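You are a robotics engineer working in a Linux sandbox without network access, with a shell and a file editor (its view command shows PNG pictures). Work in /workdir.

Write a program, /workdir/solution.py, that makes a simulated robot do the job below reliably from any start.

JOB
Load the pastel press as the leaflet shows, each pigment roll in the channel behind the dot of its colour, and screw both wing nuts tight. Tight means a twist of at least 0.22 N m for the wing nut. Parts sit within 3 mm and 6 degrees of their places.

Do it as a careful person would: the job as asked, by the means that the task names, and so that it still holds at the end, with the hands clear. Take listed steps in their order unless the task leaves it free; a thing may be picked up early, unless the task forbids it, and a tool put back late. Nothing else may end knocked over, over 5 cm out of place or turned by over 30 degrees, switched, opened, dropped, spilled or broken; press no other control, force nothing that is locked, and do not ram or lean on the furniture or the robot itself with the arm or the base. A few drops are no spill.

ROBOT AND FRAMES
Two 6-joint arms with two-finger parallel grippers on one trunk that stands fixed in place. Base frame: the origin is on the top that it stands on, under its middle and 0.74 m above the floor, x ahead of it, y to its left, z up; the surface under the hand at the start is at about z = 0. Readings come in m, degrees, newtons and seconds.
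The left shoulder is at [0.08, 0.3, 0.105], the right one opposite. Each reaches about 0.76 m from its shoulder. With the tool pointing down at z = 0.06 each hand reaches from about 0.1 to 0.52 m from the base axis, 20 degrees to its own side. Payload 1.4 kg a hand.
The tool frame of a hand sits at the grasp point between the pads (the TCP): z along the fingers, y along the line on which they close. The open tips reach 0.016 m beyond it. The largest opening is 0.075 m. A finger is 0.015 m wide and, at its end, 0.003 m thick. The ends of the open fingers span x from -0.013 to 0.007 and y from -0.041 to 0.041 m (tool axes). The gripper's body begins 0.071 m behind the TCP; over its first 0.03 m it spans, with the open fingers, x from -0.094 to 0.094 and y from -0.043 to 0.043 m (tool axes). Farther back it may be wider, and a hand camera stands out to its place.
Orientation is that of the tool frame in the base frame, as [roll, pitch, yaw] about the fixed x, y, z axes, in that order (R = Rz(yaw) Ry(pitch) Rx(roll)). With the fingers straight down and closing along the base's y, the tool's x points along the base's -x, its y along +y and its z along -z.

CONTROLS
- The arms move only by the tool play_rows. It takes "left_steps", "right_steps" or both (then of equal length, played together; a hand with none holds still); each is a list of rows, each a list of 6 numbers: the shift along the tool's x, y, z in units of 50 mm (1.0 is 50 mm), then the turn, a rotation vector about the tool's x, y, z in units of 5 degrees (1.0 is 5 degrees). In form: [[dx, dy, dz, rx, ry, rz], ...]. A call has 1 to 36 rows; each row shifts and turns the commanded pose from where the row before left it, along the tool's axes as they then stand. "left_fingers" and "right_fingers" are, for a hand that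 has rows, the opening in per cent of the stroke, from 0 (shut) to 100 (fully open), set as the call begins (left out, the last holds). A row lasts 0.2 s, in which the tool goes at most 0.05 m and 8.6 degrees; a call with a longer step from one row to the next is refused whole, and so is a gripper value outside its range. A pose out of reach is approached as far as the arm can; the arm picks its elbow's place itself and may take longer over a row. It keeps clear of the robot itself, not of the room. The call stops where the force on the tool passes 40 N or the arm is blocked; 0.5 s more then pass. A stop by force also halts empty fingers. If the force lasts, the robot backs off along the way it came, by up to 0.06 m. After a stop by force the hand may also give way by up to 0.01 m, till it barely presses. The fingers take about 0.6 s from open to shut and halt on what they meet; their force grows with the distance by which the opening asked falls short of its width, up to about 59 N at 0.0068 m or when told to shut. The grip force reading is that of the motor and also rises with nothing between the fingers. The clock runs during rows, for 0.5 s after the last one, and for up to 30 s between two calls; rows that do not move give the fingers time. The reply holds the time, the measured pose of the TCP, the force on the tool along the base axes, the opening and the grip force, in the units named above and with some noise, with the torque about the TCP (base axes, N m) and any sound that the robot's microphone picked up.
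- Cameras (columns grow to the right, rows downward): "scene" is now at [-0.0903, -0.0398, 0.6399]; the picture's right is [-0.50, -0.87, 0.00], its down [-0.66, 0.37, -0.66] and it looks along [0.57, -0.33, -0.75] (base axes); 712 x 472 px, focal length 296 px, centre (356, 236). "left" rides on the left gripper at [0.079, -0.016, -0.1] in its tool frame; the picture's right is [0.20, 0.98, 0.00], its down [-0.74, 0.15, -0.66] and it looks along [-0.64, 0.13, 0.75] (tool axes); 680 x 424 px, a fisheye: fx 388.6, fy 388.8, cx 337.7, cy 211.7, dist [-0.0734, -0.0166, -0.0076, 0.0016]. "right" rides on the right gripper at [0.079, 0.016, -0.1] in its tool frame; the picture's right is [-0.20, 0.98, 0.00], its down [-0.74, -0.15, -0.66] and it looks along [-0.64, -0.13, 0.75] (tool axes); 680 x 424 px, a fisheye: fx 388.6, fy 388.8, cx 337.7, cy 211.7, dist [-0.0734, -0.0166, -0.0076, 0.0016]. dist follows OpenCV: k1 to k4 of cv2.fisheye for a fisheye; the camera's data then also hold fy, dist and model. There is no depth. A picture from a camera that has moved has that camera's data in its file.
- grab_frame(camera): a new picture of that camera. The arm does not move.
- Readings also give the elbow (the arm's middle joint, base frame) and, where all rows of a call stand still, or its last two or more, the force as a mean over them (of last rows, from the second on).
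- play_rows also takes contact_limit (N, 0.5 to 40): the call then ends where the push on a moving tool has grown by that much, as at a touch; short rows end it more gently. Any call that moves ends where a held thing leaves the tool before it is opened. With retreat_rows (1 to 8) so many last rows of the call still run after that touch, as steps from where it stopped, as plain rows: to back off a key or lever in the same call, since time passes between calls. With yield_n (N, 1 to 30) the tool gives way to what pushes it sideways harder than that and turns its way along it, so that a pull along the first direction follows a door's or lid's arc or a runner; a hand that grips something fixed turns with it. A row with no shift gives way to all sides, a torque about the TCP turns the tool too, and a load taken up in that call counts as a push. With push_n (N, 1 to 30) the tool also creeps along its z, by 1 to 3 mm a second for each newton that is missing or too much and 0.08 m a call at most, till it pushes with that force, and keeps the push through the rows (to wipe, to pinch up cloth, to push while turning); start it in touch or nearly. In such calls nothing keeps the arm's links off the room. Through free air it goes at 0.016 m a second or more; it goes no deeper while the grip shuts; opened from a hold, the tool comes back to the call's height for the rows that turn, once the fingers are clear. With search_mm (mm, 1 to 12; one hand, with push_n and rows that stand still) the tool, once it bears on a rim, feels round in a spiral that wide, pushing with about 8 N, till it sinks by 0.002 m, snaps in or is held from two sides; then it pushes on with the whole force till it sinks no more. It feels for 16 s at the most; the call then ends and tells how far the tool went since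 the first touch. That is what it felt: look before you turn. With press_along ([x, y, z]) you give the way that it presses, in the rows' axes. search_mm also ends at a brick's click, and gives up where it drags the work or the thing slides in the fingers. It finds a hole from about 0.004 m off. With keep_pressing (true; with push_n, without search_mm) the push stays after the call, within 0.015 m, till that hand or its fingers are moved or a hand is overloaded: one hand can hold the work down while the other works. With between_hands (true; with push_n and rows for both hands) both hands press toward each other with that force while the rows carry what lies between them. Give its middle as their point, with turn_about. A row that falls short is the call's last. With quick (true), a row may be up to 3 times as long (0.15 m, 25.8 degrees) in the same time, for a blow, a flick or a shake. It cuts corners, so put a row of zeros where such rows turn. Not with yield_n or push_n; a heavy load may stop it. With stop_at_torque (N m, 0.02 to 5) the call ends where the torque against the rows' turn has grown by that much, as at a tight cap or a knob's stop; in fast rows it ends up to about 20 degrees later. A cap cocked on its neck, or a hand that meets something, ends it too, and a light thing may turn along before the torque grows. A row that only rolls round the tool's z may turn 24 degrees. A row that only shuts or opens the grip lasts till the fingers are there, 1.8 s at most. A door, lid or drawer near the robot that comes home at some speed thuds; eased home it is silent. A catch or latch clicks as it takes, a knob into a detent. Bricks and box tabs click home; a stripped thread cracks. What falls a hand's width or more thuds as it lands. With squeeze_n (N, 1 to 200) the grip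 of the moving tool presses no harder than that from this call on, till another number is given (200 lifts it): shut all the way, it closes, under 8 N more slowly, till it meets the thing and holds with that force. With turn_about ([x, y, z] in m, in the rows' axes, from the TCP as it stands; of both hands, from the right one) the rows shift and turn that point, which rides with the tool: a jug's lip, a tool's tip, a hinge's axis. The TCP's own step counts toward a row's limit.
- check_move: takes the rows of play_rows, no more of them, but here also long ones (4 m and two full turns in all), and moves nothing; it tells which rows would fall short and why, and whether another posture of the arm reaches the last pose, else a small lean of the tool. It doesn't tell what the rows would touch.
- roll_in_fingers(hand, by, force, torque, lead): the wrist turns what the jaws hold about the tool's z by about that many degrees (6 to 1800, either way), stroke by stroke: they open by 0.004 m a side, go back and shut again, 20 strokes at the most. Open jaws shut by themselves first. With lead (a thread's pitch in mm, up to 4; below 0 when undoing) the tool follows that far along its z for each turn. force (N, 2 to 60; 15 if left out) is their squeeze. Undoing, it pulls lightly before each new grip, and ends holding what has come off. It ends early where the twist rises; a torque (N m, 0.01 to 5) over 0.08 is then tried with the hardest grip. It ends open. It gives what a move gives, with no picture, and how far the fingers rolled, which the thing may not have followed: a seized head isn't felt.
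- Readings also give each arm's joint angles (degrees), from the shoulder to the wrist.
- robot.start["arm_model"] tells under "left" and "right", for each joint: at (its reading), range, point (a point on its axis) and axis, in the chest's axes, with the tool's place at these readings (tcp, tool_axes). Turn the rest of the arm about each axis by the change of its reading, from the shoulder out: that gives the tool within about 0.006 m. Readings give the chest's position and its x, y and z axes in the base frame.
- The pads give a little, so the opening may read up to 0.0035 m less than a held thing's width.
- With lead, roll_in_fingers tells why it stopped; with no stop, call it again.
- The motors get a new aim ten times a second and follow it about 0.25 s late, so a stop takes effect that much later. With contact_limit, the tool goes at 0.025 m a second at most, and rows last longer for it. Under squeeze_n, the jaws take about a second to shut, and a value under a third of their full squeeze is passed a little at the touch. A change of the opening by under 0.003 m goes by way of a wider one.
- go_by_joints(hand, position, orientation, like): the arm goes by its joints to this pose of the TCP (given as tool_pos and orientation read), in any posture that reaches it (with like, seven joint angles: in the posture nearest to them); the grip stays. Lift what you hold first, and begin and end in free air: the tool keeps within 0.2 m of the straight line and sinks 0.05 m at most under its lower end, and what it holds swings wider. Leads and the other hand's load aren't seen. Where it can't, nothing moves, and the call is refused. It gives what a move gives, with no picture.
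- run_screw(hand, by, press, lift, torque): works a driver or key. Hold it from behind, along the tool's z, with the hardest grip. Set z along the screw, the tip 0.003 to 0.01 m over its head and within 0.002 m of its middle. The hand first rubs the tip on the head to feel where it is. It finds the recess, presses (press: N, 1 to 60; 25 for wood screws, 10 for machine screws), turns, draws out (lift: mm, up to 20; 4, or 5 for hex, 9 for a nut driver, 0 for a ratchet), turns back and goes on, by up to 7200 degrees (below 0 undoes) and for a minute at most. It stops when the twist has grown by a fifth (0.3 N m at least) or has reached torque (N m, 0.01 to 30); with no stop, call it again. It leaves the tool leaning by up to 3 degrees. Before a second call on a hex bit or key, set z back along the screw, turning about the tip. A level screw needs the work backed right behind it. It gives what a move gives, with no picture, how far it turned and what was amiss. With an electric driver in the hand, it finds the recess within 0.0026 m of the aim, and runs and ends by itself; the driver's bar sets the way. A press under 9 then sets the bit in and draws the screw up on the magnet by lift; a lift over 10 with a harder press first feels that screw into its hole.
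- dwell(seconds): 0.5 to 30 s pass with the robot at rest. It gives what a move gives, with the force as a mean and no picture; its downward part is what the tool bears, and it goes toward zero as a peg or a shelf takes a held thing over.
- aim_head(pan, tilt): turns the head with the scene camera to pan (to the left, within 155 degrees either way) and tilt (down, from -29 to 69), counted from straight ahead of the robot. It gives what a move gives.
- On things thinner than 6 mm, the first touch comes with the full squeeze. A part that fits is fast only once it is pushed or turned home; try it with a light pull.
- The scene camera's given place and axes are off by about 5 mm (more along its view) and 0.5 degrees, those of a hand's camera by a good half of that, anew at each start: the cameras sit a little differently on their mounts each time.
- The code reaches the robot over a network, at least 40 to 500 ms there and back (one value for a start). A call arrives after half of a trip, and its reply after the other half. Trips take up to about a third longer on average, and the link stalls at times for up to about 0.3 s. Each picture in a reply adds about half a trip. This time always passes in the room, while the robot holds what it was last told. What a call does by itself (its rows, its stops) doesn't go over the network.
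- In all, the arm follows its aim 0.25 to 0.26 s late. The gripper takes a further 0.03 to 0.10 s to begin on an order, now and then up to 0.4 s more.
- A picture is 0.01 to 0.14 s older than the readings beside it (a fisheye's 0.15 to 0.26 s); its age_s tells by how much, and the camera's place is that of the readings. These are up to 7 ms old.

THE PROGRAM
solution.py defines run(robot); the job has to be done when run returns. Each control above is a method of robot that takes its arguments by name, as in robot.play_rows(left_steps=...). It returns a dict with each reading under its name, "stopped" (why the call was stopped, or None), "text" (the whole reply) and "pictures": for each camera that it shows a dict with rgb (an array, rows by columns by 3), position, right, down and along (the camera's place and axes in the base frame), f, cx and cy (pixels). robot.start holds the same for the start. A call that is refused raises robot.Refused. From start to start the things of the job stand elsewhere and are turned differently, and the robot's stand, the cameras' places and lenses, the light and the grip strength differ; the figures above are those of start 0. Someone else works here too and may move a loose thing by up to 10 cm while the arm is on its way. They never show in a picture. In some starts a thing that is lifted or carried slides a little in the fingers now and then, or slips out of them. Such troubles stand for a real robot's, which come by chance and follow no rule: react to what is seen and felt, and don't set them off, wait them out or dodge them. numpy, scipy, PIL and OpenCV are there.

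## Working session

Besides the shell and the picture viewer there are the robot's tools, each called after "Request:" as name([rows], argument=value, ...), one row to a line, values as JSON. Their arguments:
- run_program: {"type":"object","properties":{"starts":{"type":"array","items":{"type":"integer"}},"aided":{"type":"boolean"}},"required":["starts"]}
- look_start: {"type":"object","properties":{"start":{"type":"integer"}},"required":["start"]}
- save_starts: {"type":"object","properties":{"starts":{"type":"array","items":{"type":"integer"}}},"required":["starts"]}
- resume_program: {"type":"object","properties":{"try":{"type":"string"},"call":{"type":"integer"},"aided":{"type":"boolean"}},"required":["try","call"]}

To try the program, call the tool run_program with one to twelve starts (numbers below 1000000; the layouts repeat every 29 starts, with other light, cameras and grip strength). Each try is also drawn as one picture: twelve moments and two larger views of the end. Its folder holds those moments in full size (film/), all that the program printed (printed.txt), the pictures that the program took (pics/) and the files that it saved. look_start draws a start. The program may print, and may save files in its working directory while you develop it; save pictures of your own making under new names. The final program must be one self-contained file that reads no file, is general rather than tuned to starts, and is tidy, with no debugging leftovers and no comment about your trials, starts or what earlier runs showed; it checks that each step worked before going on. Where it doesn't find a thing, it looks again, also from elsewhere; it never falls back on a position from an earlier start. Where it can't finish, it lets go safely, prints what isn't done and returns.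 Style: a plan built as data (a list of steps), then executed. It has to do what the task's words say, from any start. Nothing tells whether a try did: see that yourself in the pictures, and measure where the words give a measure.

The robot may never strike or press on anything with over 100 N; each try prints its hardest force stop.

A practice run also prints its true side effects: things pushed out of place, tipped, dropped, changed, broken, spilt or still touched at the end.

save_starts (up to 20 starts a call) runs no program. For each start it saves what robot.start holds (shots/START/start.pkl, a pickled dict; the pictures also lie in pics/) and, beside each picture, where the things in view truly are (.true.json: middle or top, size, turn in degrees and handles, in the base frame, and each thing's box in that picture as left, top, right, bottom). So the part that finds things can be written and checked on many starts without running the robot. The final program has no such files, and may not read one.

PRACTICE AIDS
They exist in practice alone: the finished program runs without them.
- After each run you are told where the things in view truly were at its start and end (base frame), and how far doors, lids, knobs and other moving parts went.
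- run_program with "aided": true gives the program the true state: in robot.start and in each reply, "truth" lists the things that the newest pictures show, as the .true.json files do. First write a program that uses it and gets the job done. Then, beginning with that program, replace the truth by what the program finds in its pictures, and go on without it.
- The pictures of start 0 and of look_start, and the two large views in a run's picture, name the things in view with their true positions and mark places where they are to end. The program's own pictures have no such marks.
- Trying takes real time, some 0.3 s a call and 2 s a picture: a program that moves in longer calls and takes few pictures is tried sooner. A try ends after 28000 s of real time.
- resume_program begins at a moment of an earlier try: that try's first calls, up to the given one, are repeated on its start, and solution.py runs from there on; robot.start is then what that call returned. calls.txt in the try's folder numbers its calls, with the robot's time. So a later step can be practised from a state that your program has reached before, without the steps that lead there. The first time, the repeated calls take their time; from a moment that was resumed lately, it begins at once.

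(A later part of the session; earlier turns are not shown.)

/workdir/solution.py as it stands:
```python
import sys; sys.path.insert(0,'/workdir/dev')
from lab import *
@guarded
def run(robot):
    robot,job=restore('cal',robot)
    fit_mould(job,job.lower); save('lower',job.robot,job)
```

```bash
cd /workdir; for r in 012 014; do echo "=== $r"; cat runs/${r}_start37/solution.py; done; grep -v fix runs/019_start37/log.txt | cut -c1-110 | head -50;  grep -v "^fix" runs/014_start37/log.txt | cut -c1-170 | head -40
```

```text
=== 012
import sys; sys.path.insert(0,'/workdir/dev')
from lab import *
def run(robot):
    robot,hand=restore('lower',robot); C=hand.calibration
    B=flat_pose(.45,-.257,135*DEG)
    def est(t,dz): return C.press()@inverse(B)@true_place(t,dz)
    M=outward(hand,C.press())@shift(z=.024)
    for colour,x in (('blue',-1),('yellow',0),('red',1)):
        shape=roll_outline(colour); R=outward(hand,est(robot.truth[colour+' pigment roll'][0],0))
        def grasp(R): return tip_pose(yaw_of(R),best_lean(hand,[(R[:3,3]+(0,0,z),yaw_of(R)) for z in (.01,.06)]),R[:3,3],(0,0,.014))
        jmove(hand,raised(grasp(R),.09)); hand.move(raised(grasp(R),.035)); R=find(robot,hand,shape,R,spread([6,6,2],[1,1,5]),'roll')
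        hand.move(raised(grasp(R),.015)); R=find(robot,hand,shape,R,spread([2,2,1.5],[1,1,2]),'roll2'); G=grasp(R)
        hand.move(raised(G,.003),step=5*MM); arrive(hand,G,1*MM); status(hand,G,'at roll')
        hand.grip(0,6,squeeze_n=10); status(hand,G,'gripped'); log(hand.reply['right_gripper_force'])
        held=inverse(hand.tool())@R; held[1,3]=0
        hand.move(raised(hand.tool(),.08)); held=inverse(hand.tool())@find(robot,hand,shape,hand.tool()@held,spread([2,.3,2],[2,.5,2]),'held',300); log('held',six(held))
        def slot(): return outward(hand,C.press()@shift(x*CHANNEL_PITCH,0,.042))
        lean=best_lean(hand,[(slot()[:3,3]+(0,0,z),yaw_of(slot())) for z in (.0,.06)]); log('lean',lean/DEG)
        def at(z): return tip_pose(yaw_of(slot()),lean,slot()[:3,3]+(0,0,z),held[:3,3])
        jmove(hand,at(.06)); v=hand.look(); block(v,M,.018); log('fix',hand.fix(v)); v.blocks=[]; M=find(robot,hand,lower_outline,M,spread([2,2,1],[1,1,1]),'mould',300,v); log(six(inverse(C.press())@M))
        hand.move(at(.016),step=8*MM); v=hand.look(); block(v,M,.018); log('fix',hand.fix(v)); v.blocks=[]; M=find(robot,hand,lower_outline,M,spread([2,2,1],[1,1,1]),'mould',300,v); log(six(inverse(C.press())@M))
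        h2=inverse(hand.tool())@find(robot,hand,shape,hand.tool()@held,spread([2,.3,2],[2,.5,2]),'held',300,v); log('held',six(h2)); held=h2
        arrive(hand,at(.009),.7*MM,held[:3,3]); status(hand,at(.009),'above')
        for z in (.003,-.002,-.006): hand.move(at(z),step=2*MM,free=False); status(hand,at(z),f'down {z}')
        hand.run([hand.joints()],free=False); hand.grip(.06,3,squeeze_n=200); hand.move(raised(hand.tool(),.04),step=8*MM); hand.grip(.075)
        v=hand.look(); block(v,M,.018); log('fix',hand.fix(v)); v.blocks=[]; R=find(robot,hand,shape,slot(),spread([2,2,3],[2,1,2]),'laid',600,v); keep(robot,v,press=C.press())
        hand.move(raised(hand.tool(),.03))
    save('rolls',robot,hand)
    U=outward(hand,est(robot.truth['steel-backed upper mould'][0],.01))
    lean=best_lean(hand,[(apply(U,(-.03,0,z)),yaw_of(U)) for z in (.01,.07)]); log('lean',lean/DEG)
    G=mould_grasp(U,lean,-.03); hand.move(raised(hand.tool(),.03)); jmove(hand,raised(G,.10)); 
    for up in (.10,.06,.03):
        hand.move(raised(mould_grasp(U,lean,-.03),up)); v=hand.look(); U=find(robot,hand,upper_outline,U,spread([5,5,3],[1,1,3]),'upper',1500,v); keep(robot,v,U=U)
    save('upper_hover',robot,hand,U,lean)
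=== 014
import sys; sys.path.insert(0,'/workdir/dev')
from lab import *
def run(robot):
    robot,hand,held=restore('nut_held',robot); C=hand.calibration
    def stud(): return C.press()@shift(-STUD_X,0,STUD_TOP)
    ax=np.arctan2(*(stud()[:2,3]-hand.arm.foot)[::-1])
    held=pose(about_y(-160*DEG),held[:3,3])
    def at(turn,z,x=0,y=0): return flat_pose(*(stud()[:2,3]+(x*MM,y*MM)),ax+turn*DEG,STUD_TOP+z*MM)@inverse(held)
    def now(): return six(inverse(flat_pose(*stud()[:2,3],ax,STUD_TOP))@hand.tool()@held)
    log([(t,good(hand,at(t,0))) for t in range(-120,121,20)])
    def peek():
        v=hand.look(); N=find(robot,hand,nut_outline,hand.tool()@held,spread([1,.3,1],[1,1,3]),'held',300,v); log('slip',six(inverse(held)@inverse(hand.tool())@N))
        block(v,C.press()@shift(z=.024),.038); b=C.camera(); log('fix',hand.fix(v),six(inverse(b)@C.camera())); shot(robot,v,[(press_outline,C.press())],'press'); keep(robot,v,press=C.press(),nut=hand.tool()@held)
    jmove(hand,at(0,40)); peek(); jmove(hand,at(70,25)); peek(); hand.move(at(70,8),step=5*MM); peek()
    arrive(hand,at(70,3),.5*MM,held[:3,3]); peek(); hand.settle(at(70,2),.5*MM,held[:3,3],tries=3); log('above',now())
    save('nut_above',robot,hand,held,ax)
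    for z in (-2,-5,-9):
        hand.move(at(70,z),step=1.5*MM,free=False); log('down',z,now(),hand.force(),hand.torque())
    peek()
    for t in range(50,-71,-20):
        hand.run([hand.arm.solve(at(t+d,-9))[0] for d in (15,10,5,0)],free=False); log('turn',t,now(),hand.force(),hand.torque())
    peek()
    save('nut_turned',robot,hand,held,ax)
    for z in (0,5,12):
        hand.move(at(-70,z),step=1.5*MM,free=False); log('pull',z,now(),hand.force(),hand.torque())
    peek()
[-0.15 -0.07  0.01]
released [(0.074, -148.0)]
regrip [(0.074, -148.0)]
h 30.5 lag 1.15 T 0.1 0.0168 546
h 29.0 lag 1.31 T 0.21 0.0168 547
h 27.5 lag 1.94 T 0.26 0.0168 548
[(0.074, -148.0)]
h 26.0 lag 1.94 T 0.16 0.0168 550
h 24.5 lag 1.93 T 0.22 0.0167 551
h 23.0 lag 1.68 T 0.19 0.0165 552
[(0.074, -148.0)]
h 21.5 lag 1.37 T 0.15 0.0164 554
h 20.0 lag 1.48 T 0.05 0.0164 555
h 16.0 lag 1.18 T 0.12 0.0158 556
[(0.074, -148.0)]
h 12.0 lag 1.08 T 0.0 0.0156 558
h 8.0 lag 2.33 T 0.29 0.0155 559
h 4.0 lag 3.71 T 0.7 0.0156 560
[(0.074, -150.0)]
h 0.0 lag 3.87 T 0.66 0.0156 562
h -4.0 lag 4.15 T 0.78 0.0158 563
h -8.0 lag 4.17 T 0.76 0.0158 564
[(0.074, -161.0)]
h -12.0 lag 4.79 T 0.9 0.0159 566
h -16.0 lag 4.58 T 1.08 0.0162 567
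h -20.0 lag 5.21 T 1.05 0.0163 568
[(0.074, -170.0)]
h -24.0 lag 5.29 T 1.22 0.0164 570
h -28.0 lag 5.81 T 1.27 0.0165 571
h -32.0 lag 5.83 T 1.23 0.0171 572
[(0.074, -179.0)]
h -36.0 lag 5.84 T 1.36 0.0176 574
h -40.0 lag 6.41 T 1.4 0.0179 575
h -44.0 lag 6.38 T 1.49 0.0181 576
[(0.074, 173.0)]
h -48.0 lag 6.76 T 1.55 0.0182 578
h -52.0 lag 7.03 T 1.6 0.0191 579
h -56.0 lag 7.11 T 1.66 0.0191 580
[(0.074, 163.0)]
h -60.0 lag 7.38 T 1.73 0.0199 582
h -64.0 lag 7.87 T 1.8 0.0204 583
h -68.0 lag 7.91 T 1.77 0.0205 584
[(0.074, 154.0)]
[(0.074, 154.0)]
[(0.074, 154.0)]
[(-120, False), (-100, False), (-80, np.True_), (-60, np.True_), (-40, np.True_), (-20, np.True_), (0, np.True_), (20, np.True_), (40, np.True_), (60, np.True_), (80, np.
find held 223 0.59 40 [ 0.31 -0.05 -0.09 -0.9   0.19  0.68]
slip [ 0.31 -0.05 -0.09 -0.9   0.19  0.68]
find held 225 0.35 40 [-0.26  0.01  0.4  -0.17  0.04 -0.04]
slip [-0.26  0.01  0.4  -0.17  0.04 -0.04]
find held 227 0.49 40 [ 0.1  -0.04 -0.11 -0.47  0.19  0.47]
slip [ 0.1  -0.04 -0.11 -0.47  0.19  0.47]
find held 232 0.5 39 [ 0.11 -0.07 -0.15 -0.56  0.12  0.45]
slip [ 0.11 -0.07 -0.15 -0.56  0.12  0.45]
above [-0.17 -0.1   1.53 -0.34 -0.3  70.27]
CHECKPOINT nut_above 233
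down -2 [-0.87 -0.23 -2.48 -0.2   0.01 70.09] [-3.7  0.4 -1.6] [-0.03 -0.05  0.01]
down -5 [-0.89 -0.19 -4.   -0.05 -0.07 70.1 ] [-1.7  0.1 -0.7] [-0.01  0.05  0.02]
down -9 [-0.56  0.04 -4.25 -0.13 -0.13 70.02] [1.3 0.4 2.4] [ 0.04  0.26 -0.01]
find held 237 0.58 40 [ 0.14 -0.07 -0.13 -0.64  0.14  0.49]
slip [ 0.14 -0.07 -0.13 -0.64  0.14  0.49]
turn 50 [-0.67  0.68 -3.79 -0.15 -0.35 50.31] [ 4.6 -0.8  3.5] [-0.05  0.32  0.11]
turn 30 [-0.84  0.4  -4.14 -0.15 -0.09 30.5 ] [0.9 0.  2.5] [-0.01 -0.04  0.02]
turn 10 [-0.92  0.2  -4.56 -0.02 -0.28 10.5 ] [-1.1 -0.8  0.7] [-0.01  0.03  0.03]
turn -10 [-0.79  0.73 -4.77 -0.16 -0.28 -9.56] [ 0.7 -0.4  0.6] [-0.06  0.03  0.05]
turn -30 [ -0.97   1.02  -4.54  -0.17  -0.32 -29.3 ] [-0.1 -0.1  0.9] [-0.03  0.01  0.01]
turn -50 [ -0.88  -0.13  -4.6    0.06  -0.64 -49.37] [-1.8  0.6 -1. ] [-0.1   0.15  0.02]
turn -70 [ -0.88   0.97  -4.89   0.12  -0.31 -69.36] [-0.8  0.6  1.3] [ 0.02 -0.04  0.04]
find held 245 0.8 40 [ 0.55 -0.1  -0.42 -0.8   0.02  0.84]
slip [ 0.55 -0.1  -0.42 -0.8   0.02  0.84]
CHECKPOINT nut_turned 245
pull 0 [ -1.04   0.53  -4.53  -0.16   0.13 -70.24] [-3.4 -0.9 -5.7] [ 0.05 -0.28  0.01]
pull 5 [ -0.85   0.52  -3.91  -0.34   0.59 -70.2 ] [-0.4  0.1 -4.7] [ 0.05 -0.24  0.01]
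pull 12 [ -2.19   0.42  -3.72  -0.86   1.24 -70.44] [ -6.2  -1.  -10.7] [ 0.04 -0.45  0.04]
find held 249 0.83 41 [ 0.6  -0.05 -0.54 -0.24 -0.37  1.18]
slip [ 0.6  -0.05 -0.54 -0.24 -0.37  1.18]
```

```bash
cd /workdir; for r in 017 018; do echo "=== $r"; tail -12 runs/${r}_start37/solution.py | cut -c1-260; cut -c1-150 runs/${r}_start37/log.txt | head -42; done; cut -c1-170 runs/016_start37/log.txt | head -24
```

```text
=== 017
    def go(h): hand.run([hand.arm.solve(at(N,h))[0]],free=False); log('h',round(h,1),'lag',round(lag(h),2),'T',hand.torque(),hand.force(),hand.opening(),robot.n)
    for stroke in range(6):
        while h>-80 and lag(h)<.9: h-=6; go(h)
        if lag(h)>=.9: break
        hand.run([hand.joints()],free=False); hand.grip(.055,2); hand.move(at(N,h,.03),step=8*MM); h2=h+90
        hand.run([hand.arm.solve(at(N,x,.03))[0] for x in np.linspace(h,h2,13)[1:]]); h=h2; N=raised(N,-.0003); hand.move(at(N,h),step=6*MM,free=False); hand.grip(0,4); log('regrip',yaw())
    save('nut_snug',robot,hand,N,ax,h); log(yaw())
    for k in range(24):
        h-=1.5; go(h)
        if k%3==2: log(yaw())
        if lag(h)>14: break
    hand.run([hand.joints()],free=False); hand.grip(.055,2); log(yaw()); hand.move(raised(hand.tool(),.03),step=8*MM); log(yaw())
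h 4.7 lag 0.35 T [-0.06  0.09  0.05] [ 1.4 -0.3  1.9] 0.0169 425
h -1.3 lag 0.58 T [-0.02  0.11  0.1 ] [2.4 0.  0.1] 0.0169 426
h -7.3 lag 0.46 T [ 0.05 -0.19  0.05] [-1.4 -0.8  0.1] 0.0169 427
h -13.3 lag 0.2 T [ 0.05 -0.1   0.07] [-0.4 -0.5 -0.2] 0.0169 428
h -19.3 lag 0.6 T [-0.1  -0.1   0.04] [-1.2  0.2 -0.1] 0.0169 429
h -25.3 lag 0.6 T [ 0.06 -0.03  0.06] [ 1.1  0.1 -0.1] 0.0169 430
h -31.3 lag 0.61 T [-0.07  0.03  0.06] [-1.2 -0.4 -0.3] 0.0169 431
h -37.3 lag 0.33 T [-0.01  0.05  0.  ] [ 0.4 -0.1  0.3] 0.0169 432
h -43.3 lag -0.06 T [ 0.04 -0.25  0.01] [-2.9 -0.8  0.1] 0.0169 433
h -49.3 lag -0.24 T [-0.02 -0.18 -0.01] [-3.4 -0.3 -0.2] 0.0169 434
h -55.3 lag 0.19 T [ 0.01 -0.1   0.  ] [ 1.   1.  -0.4] 0.0169 435
h -61.3 lag 0.02 T [ 0.01 -0.02  0.01] [0.6 0.2 0.2] 0.0169 436
h -67.3 lag -0.09 T [ 0.02 -0.11 -0.03] [ 0.  -0.4 -0.5] 0.0169 437
h -73.3 lag 0.2 T [ 0.06 -0.07  0.07] [-2.  -0.2  0.5] 0.0169 438
h -79.3 lag -0.17 T [ 0.   -0.1  -0.03] [ 0.9 -0.7 -0.6] 0.0169 439
h -85.3 lag -0.19 T [-0.06 -0.12 -0.01] [-0.8  0.4  0.5] 0.0169 440
regrip [(0.076, -86.0)]
h -1.3 lag 0.57 T [-0.07  0.02  0.  ] [ 0.7 -0.2  1.2] 0.04 448
h -7.3 lag 0.75 T [-0.07 -0.02  0.02] [-0.9  0.  -0.3] 0.04 449
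h -13.3 lag 0.8 T [-0.04 -0.06  0.05] [-1.5  0.7 -0.2] 0.04 450
h -19.3 lag 0.69 T [0.05 0.03 0.06] [1.7 0.2 0.1] 0.04 451
h -25.3 lag 0.2 T [ 0.16 -0.15  0.05] [ 0.1 -1.2 -0.9] 0.04 452
h -31.3 lag 0.5 T [ 0.05 -0.07  0.02] [ 0.3  0.6 -0.2] 0.04 453
h -37.3 lag 0.47 T [ 0.12 -0.01  0.05] [ 1.3 -0.2  0.3] 0.04 454
h -43.3 lag 0.44 T [ 0.07 -0.16  0.  ] [-1.2  0.5 -0.4] 0.04 455
h -49.3 lag 0.32 T [ 0.04 -0.06  0.01] [ 1.2  0.3 -0.5] 0.04 456
h -55.3 lag 0.44 T [ 0.07 -0.2   0.09] [-1.9 -0.5  0.2] 0.04 457
h -61.3 lag 0.07 T [ 0.06 -0.06  0.07] [-0.1 -0.1 -0.2] 0.04 458
h -67.3 lag 0.26 T [ 0.06 -0.18  0.06] [-2.1 -1.3  0.2] 0.04 459
h -73.3 lag -0.35 T [ 0.1  -0.3  -0.06] [ 0.4 -0.5  0.4] 0.04 460
h -79.3 lag -0.61 T [ 0.1  -0.36  0.  ] [ 1.2 -0.1  0.1] 0.04 461
h -85.3 lag -0.53 T [ 0.   -0.36  0.01] [-0.7  0.6  0.5] 0.04 462
regrip [(0.075, -177.0)]
h -1.3 lag 0.32 T [0.01 0.02 0.03] [ 1.7 -0.7  0.7] 0.0167 470
h -7.3 lag 0.36 T [0.11 0.07 0.09] [ 0.8 -0.4 -0.3] 0.0167 471
h -13.3 lag 0.34 T [-0.01  0.03  0.02] [ 1.7  0.4 -0.4] 0.0167 472
h -19.3 lag 0.69 T [-0.13  0.06  0.08] [ 0.7 -0.3  0.7] 0.0167 473
h -25.3 lag 0.39 T [-0.01 -0.06  0.07] [0.1 1.  0.3] 0.0167 474
h -31.3 lag 0.6 T [-0.01 -0.05  0.04] [-1.  -1.4 -1. ] 0.0167 475
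h -37.3 lag 0.36 T [-0.03 -0.04  0.03] [-2.1 -1.3 -0.2] 0.0167 476
h -43.3 lag 0.53 T [ 0.07 -0.06  0.06] [ 2.1 -0.9 -0.6] 0.0167 477
h -49.3 lag 0.55 T [ 0.02 -0.03  0.04] [ 1.4 -0.3 -0.5] 0.0167 478
=== 018
    def go(h): hand.run([hand.arm.solve(at(N,h))[0]],free=False); log('h',round(h,1),'lag',round(lag(h),2),'T',hand.torque()[2],robot.n)
    for stroke in range(6):
        while h>-72 and lag(h)<2.2: h-=8; go(h)
        if lag(h)>=2.2: break
        hand.run([hand.joints()],free=False); hand.grip(.055,2); hand.move(at(N,h,.03),step=8*MM); h2=h+90
        hand.run([hand.arm.solve(at(N,x,.03))[0] for x in np.linspace(h,h2,13)[1:]]); h=h2; N=raised(N,-.0003); hand.move(at(N,h),step=6*MM,free=False); hand.grip(0,4); log('regrip',yaw())
    save('nut_snug2',robot,hand,N,ax,h); log(yaw())
    for k in range(30):
        h-=2; go(h)
        if k%5==4: log(yaw())
        if lag(h)>14: break
    hand.run([hand.joints()],free=False); hand.grip(.055,2); log(yaw()); hand.move(raised(hand.tool(),.03),step=8*MM); log(yaw())
h -33.3 lag 0.66 T 0.06 497
h -41.3 lag 0.55 T 0.06 498
h -49.3 lag 0.69 T 0.08 499
h -57.3 lag 0.65 T 0.08 500
h -65.3 lag 1.01 T 0.09 501
h -73.3 lag 0.38 T 0.03 502
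regrip [(0.075, 16.0)]
h 8.7 lag 0.23 T -0.01 510
h 0.7 lag 0.51 T 0.03 511
h -7.3 lag 0.86 T 0.04 512
h -15.3 lag 0.61 T 0.04 513
h -23.3 lag 0.33 T 0.09 514
h -31.3 lag 0.25 T 0.02 515
h -39.3 lag 0.54 T 0.02 516
h -47.3 lag 0.58 T 0.01 517
h -55.3 lag 0.24 T -0.02 518
h -63.3 lag 0.44 T -0.06 519
h -71.3 lag 0.21 T 0.02 520
h -79.3 lag 0.08 T 0.0 521
regrip [(0.075, -80.0)]
h 2.7 lag 0.47 T 0.08 529
h -5.3 lag 0.5 T 0.09 530
h -13.3 lag 0.31 T 0.05 531
h -21.3 lag 0.52 T 0.07 532
h -29.3 lag 1.04 T 0.08 533
h -37.3 lag 0.82 T 0.15 534
h -45.3 lag 1.28 T 0.16 535
h -53.3 lag 1.92 T 0.2 536
h -61.3 lag 2.43 T 0.29 537
CHECKPOINT nut_snug2 537
[(0.074, -148.0)]
h -63.3 lag 2.54 T 0.36 539
h -65.3 lag 3.11 T 0.79 540
h -67.3 lag 2.79 T 0.34 541
h -69.3 lag 2.84 T 0.4 542
h -71.3 lag 2.84 T 0.41 543
[(0.074, -154.0)]
h -73.3 lag 2.87 T 0.41 545
h -75.3 lag 3.05 T 0.54 546
h -77.3 lag 3.34 T 0.52 547
h -79.3 lag 3.43 T 0.55 548
h -81.3 lag 3.09 T 0.43 549
[(-120, False), (-100, False), (-80, True), (-60, True), (-40, True), (-20, True), (0, True), (20, True), (40, True), (60, True), (80, True), (100, False), (120, False)]
hub 0 h=-9 295 miss [-0.76 -0.09  0.03 -0.04 -0.03 -0.04] F [2.1 0.  0.9] [-0.01  0.04  0.02] load 0.0 open 0.0547
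   shut 296 miss [-0.65 -0.2   0.25 -0.11 -0.02  0.01] F [ 1.2 -0.4  1.2] [-0.02  0.1   0.03] load 0.0 open 0.0167
   turned, expect -80 297 miss [ 0.02  0.1   0.84 -0.2  -0.18  0.35] F [-0.3 -1.5  0.1] [ 0.02 -0.1  -0.01] load 0.0 open 0.0167
nut 301 0.82 62 [ -0.69   1.07  68.32  -0.26   0.14 -81.57] [([0.499, -0.305, 0.081], -82.0)]
end 0 h=8 303 miss [-0.24 -0.11 -1.02 -0.14  0.01  0.09] F [0.9 0.4 0.3] [ 0.03 -0.03 -0.02] load 0.0 open 0.0547
   shut 304 miss [-0.43 -0.02 -0.84 -0.03  0.03  0.13] F [0.4 0.2 0.4] [ 0.03  0.04 -0.01] load 0.0 open 0.04
   turned, expect 10 305 miss [ 0.06  0.05 -0.05  0.06  0.1  -0.12] F [-1.9 -0.6  0.3] [-0.07 -0.02  0.04] load 0.0 open 0.04
nut 309 0.87 85 [-0.62  0.24 67.99 -0.2   0.05 11.55] [([0.499, -0.305, 0.081], -170.0)]
hub 45 h=-33 311 miss [ 0.64  0.35 -1.45  0.12  0.02  0.17] F [-1.2  0.6 -1.1] [0.   0.   0.01] load 0.0 open 0.055
   shut 312 miss [ 0.05 -0.12 -1.68  0.01  0.25  0.14] F [-0.5  0.3  1.4] [ 0.02 -0.03 -0.03] load 0.0 open 0.0159
   turned, expect -35 313 miss [ 0.35 -0.27 -1.06 -0.06  0.15 -0.47] F [-0.2 -0.3  0.1] [-0.05  0.08  0.01] load 0.0 open 0.0159
nut 317 0.9 66 [ -1.08   0.01  67.04   0.15   0.15 121.44] [([0.499, -0.305, 0.08], 120.0)]
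end 20 h=11 319 miss [ 0.15  0.62 -1.24 -0.03 -0.17  0.11] F [-0.4 -0.2 -0.7] [-0.04 -0.02  0.  ] load 0.0 open 0.0547
   shut 320 miss [ 0.52 -0.12 -1.48 -0.19 -0.2   0.04] F [1.4 0.2 1.7] [ 0.05  0.04 -0.05] load 0.0 open 0.0384
   turned, expect 30 321 miss [-0.02 -0.78 -0.39 -0.43  0.03 -0.01] F [-2.5  0.7  0.7] [-0.03 -0.07 -0.01] load 0.0 open 0.0384
nut 325 0.87 82 [  -0.93    0.26   67.13    0.03   -0.24 -148.69] [([0.499, -0.305, 0.08], 30.0)]
hub -30 h=61 327 miss [-0.03 -0.56  1.98 -0.23 -0.09 -0.14] F [ 2.5 -0.9  0.3] [ 0.   -0.01  0.04] load 0.0 open 0.0554
   shut 328 miss [-0.33 -0.45  2.18 -0.15  0.04 -0.32] F [1.  0.2 1.1] [ 0.04 -0.08  0.  ] load 0.0 open 0.0158
   turned, expect 70 329 miss [-0.37  0.25  2.69 -0.3  -0.2   0.16] F [1.3 0.3 1.7] [-0.02  0.   -0.02] load 0.0 open 0.0158
nut 333 0.87 61 [  -0.62   -0.77   66.21   -0.19   -0.19 -101.07] [([0.499, -0.305, 0.079], -102.0)]
end -20 h=9 335 miss [-0.5  -0.01 -0.51 -0.15 -0.12  0.01] F [-0.1  0.3 -0.1] [ 0.05 -0.05 -0.02] load 0.0 open 0.0545
   shut 336 miss [-0.31 -1.27 -0.18 -0.38 -0.14 -0.16] F [ 1.3 -0.3  1.2] [0.05 0.1  0.07] load 0.0 open 0.0387
   turned, expect -10 337 miss [ 0.03 -1.09  0.39 -0.36  0.39  0.46] F [ 0.8  0.5 -0.7] [ 0.06 -0.08  0.01] load 0.0 open 0.0384
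```

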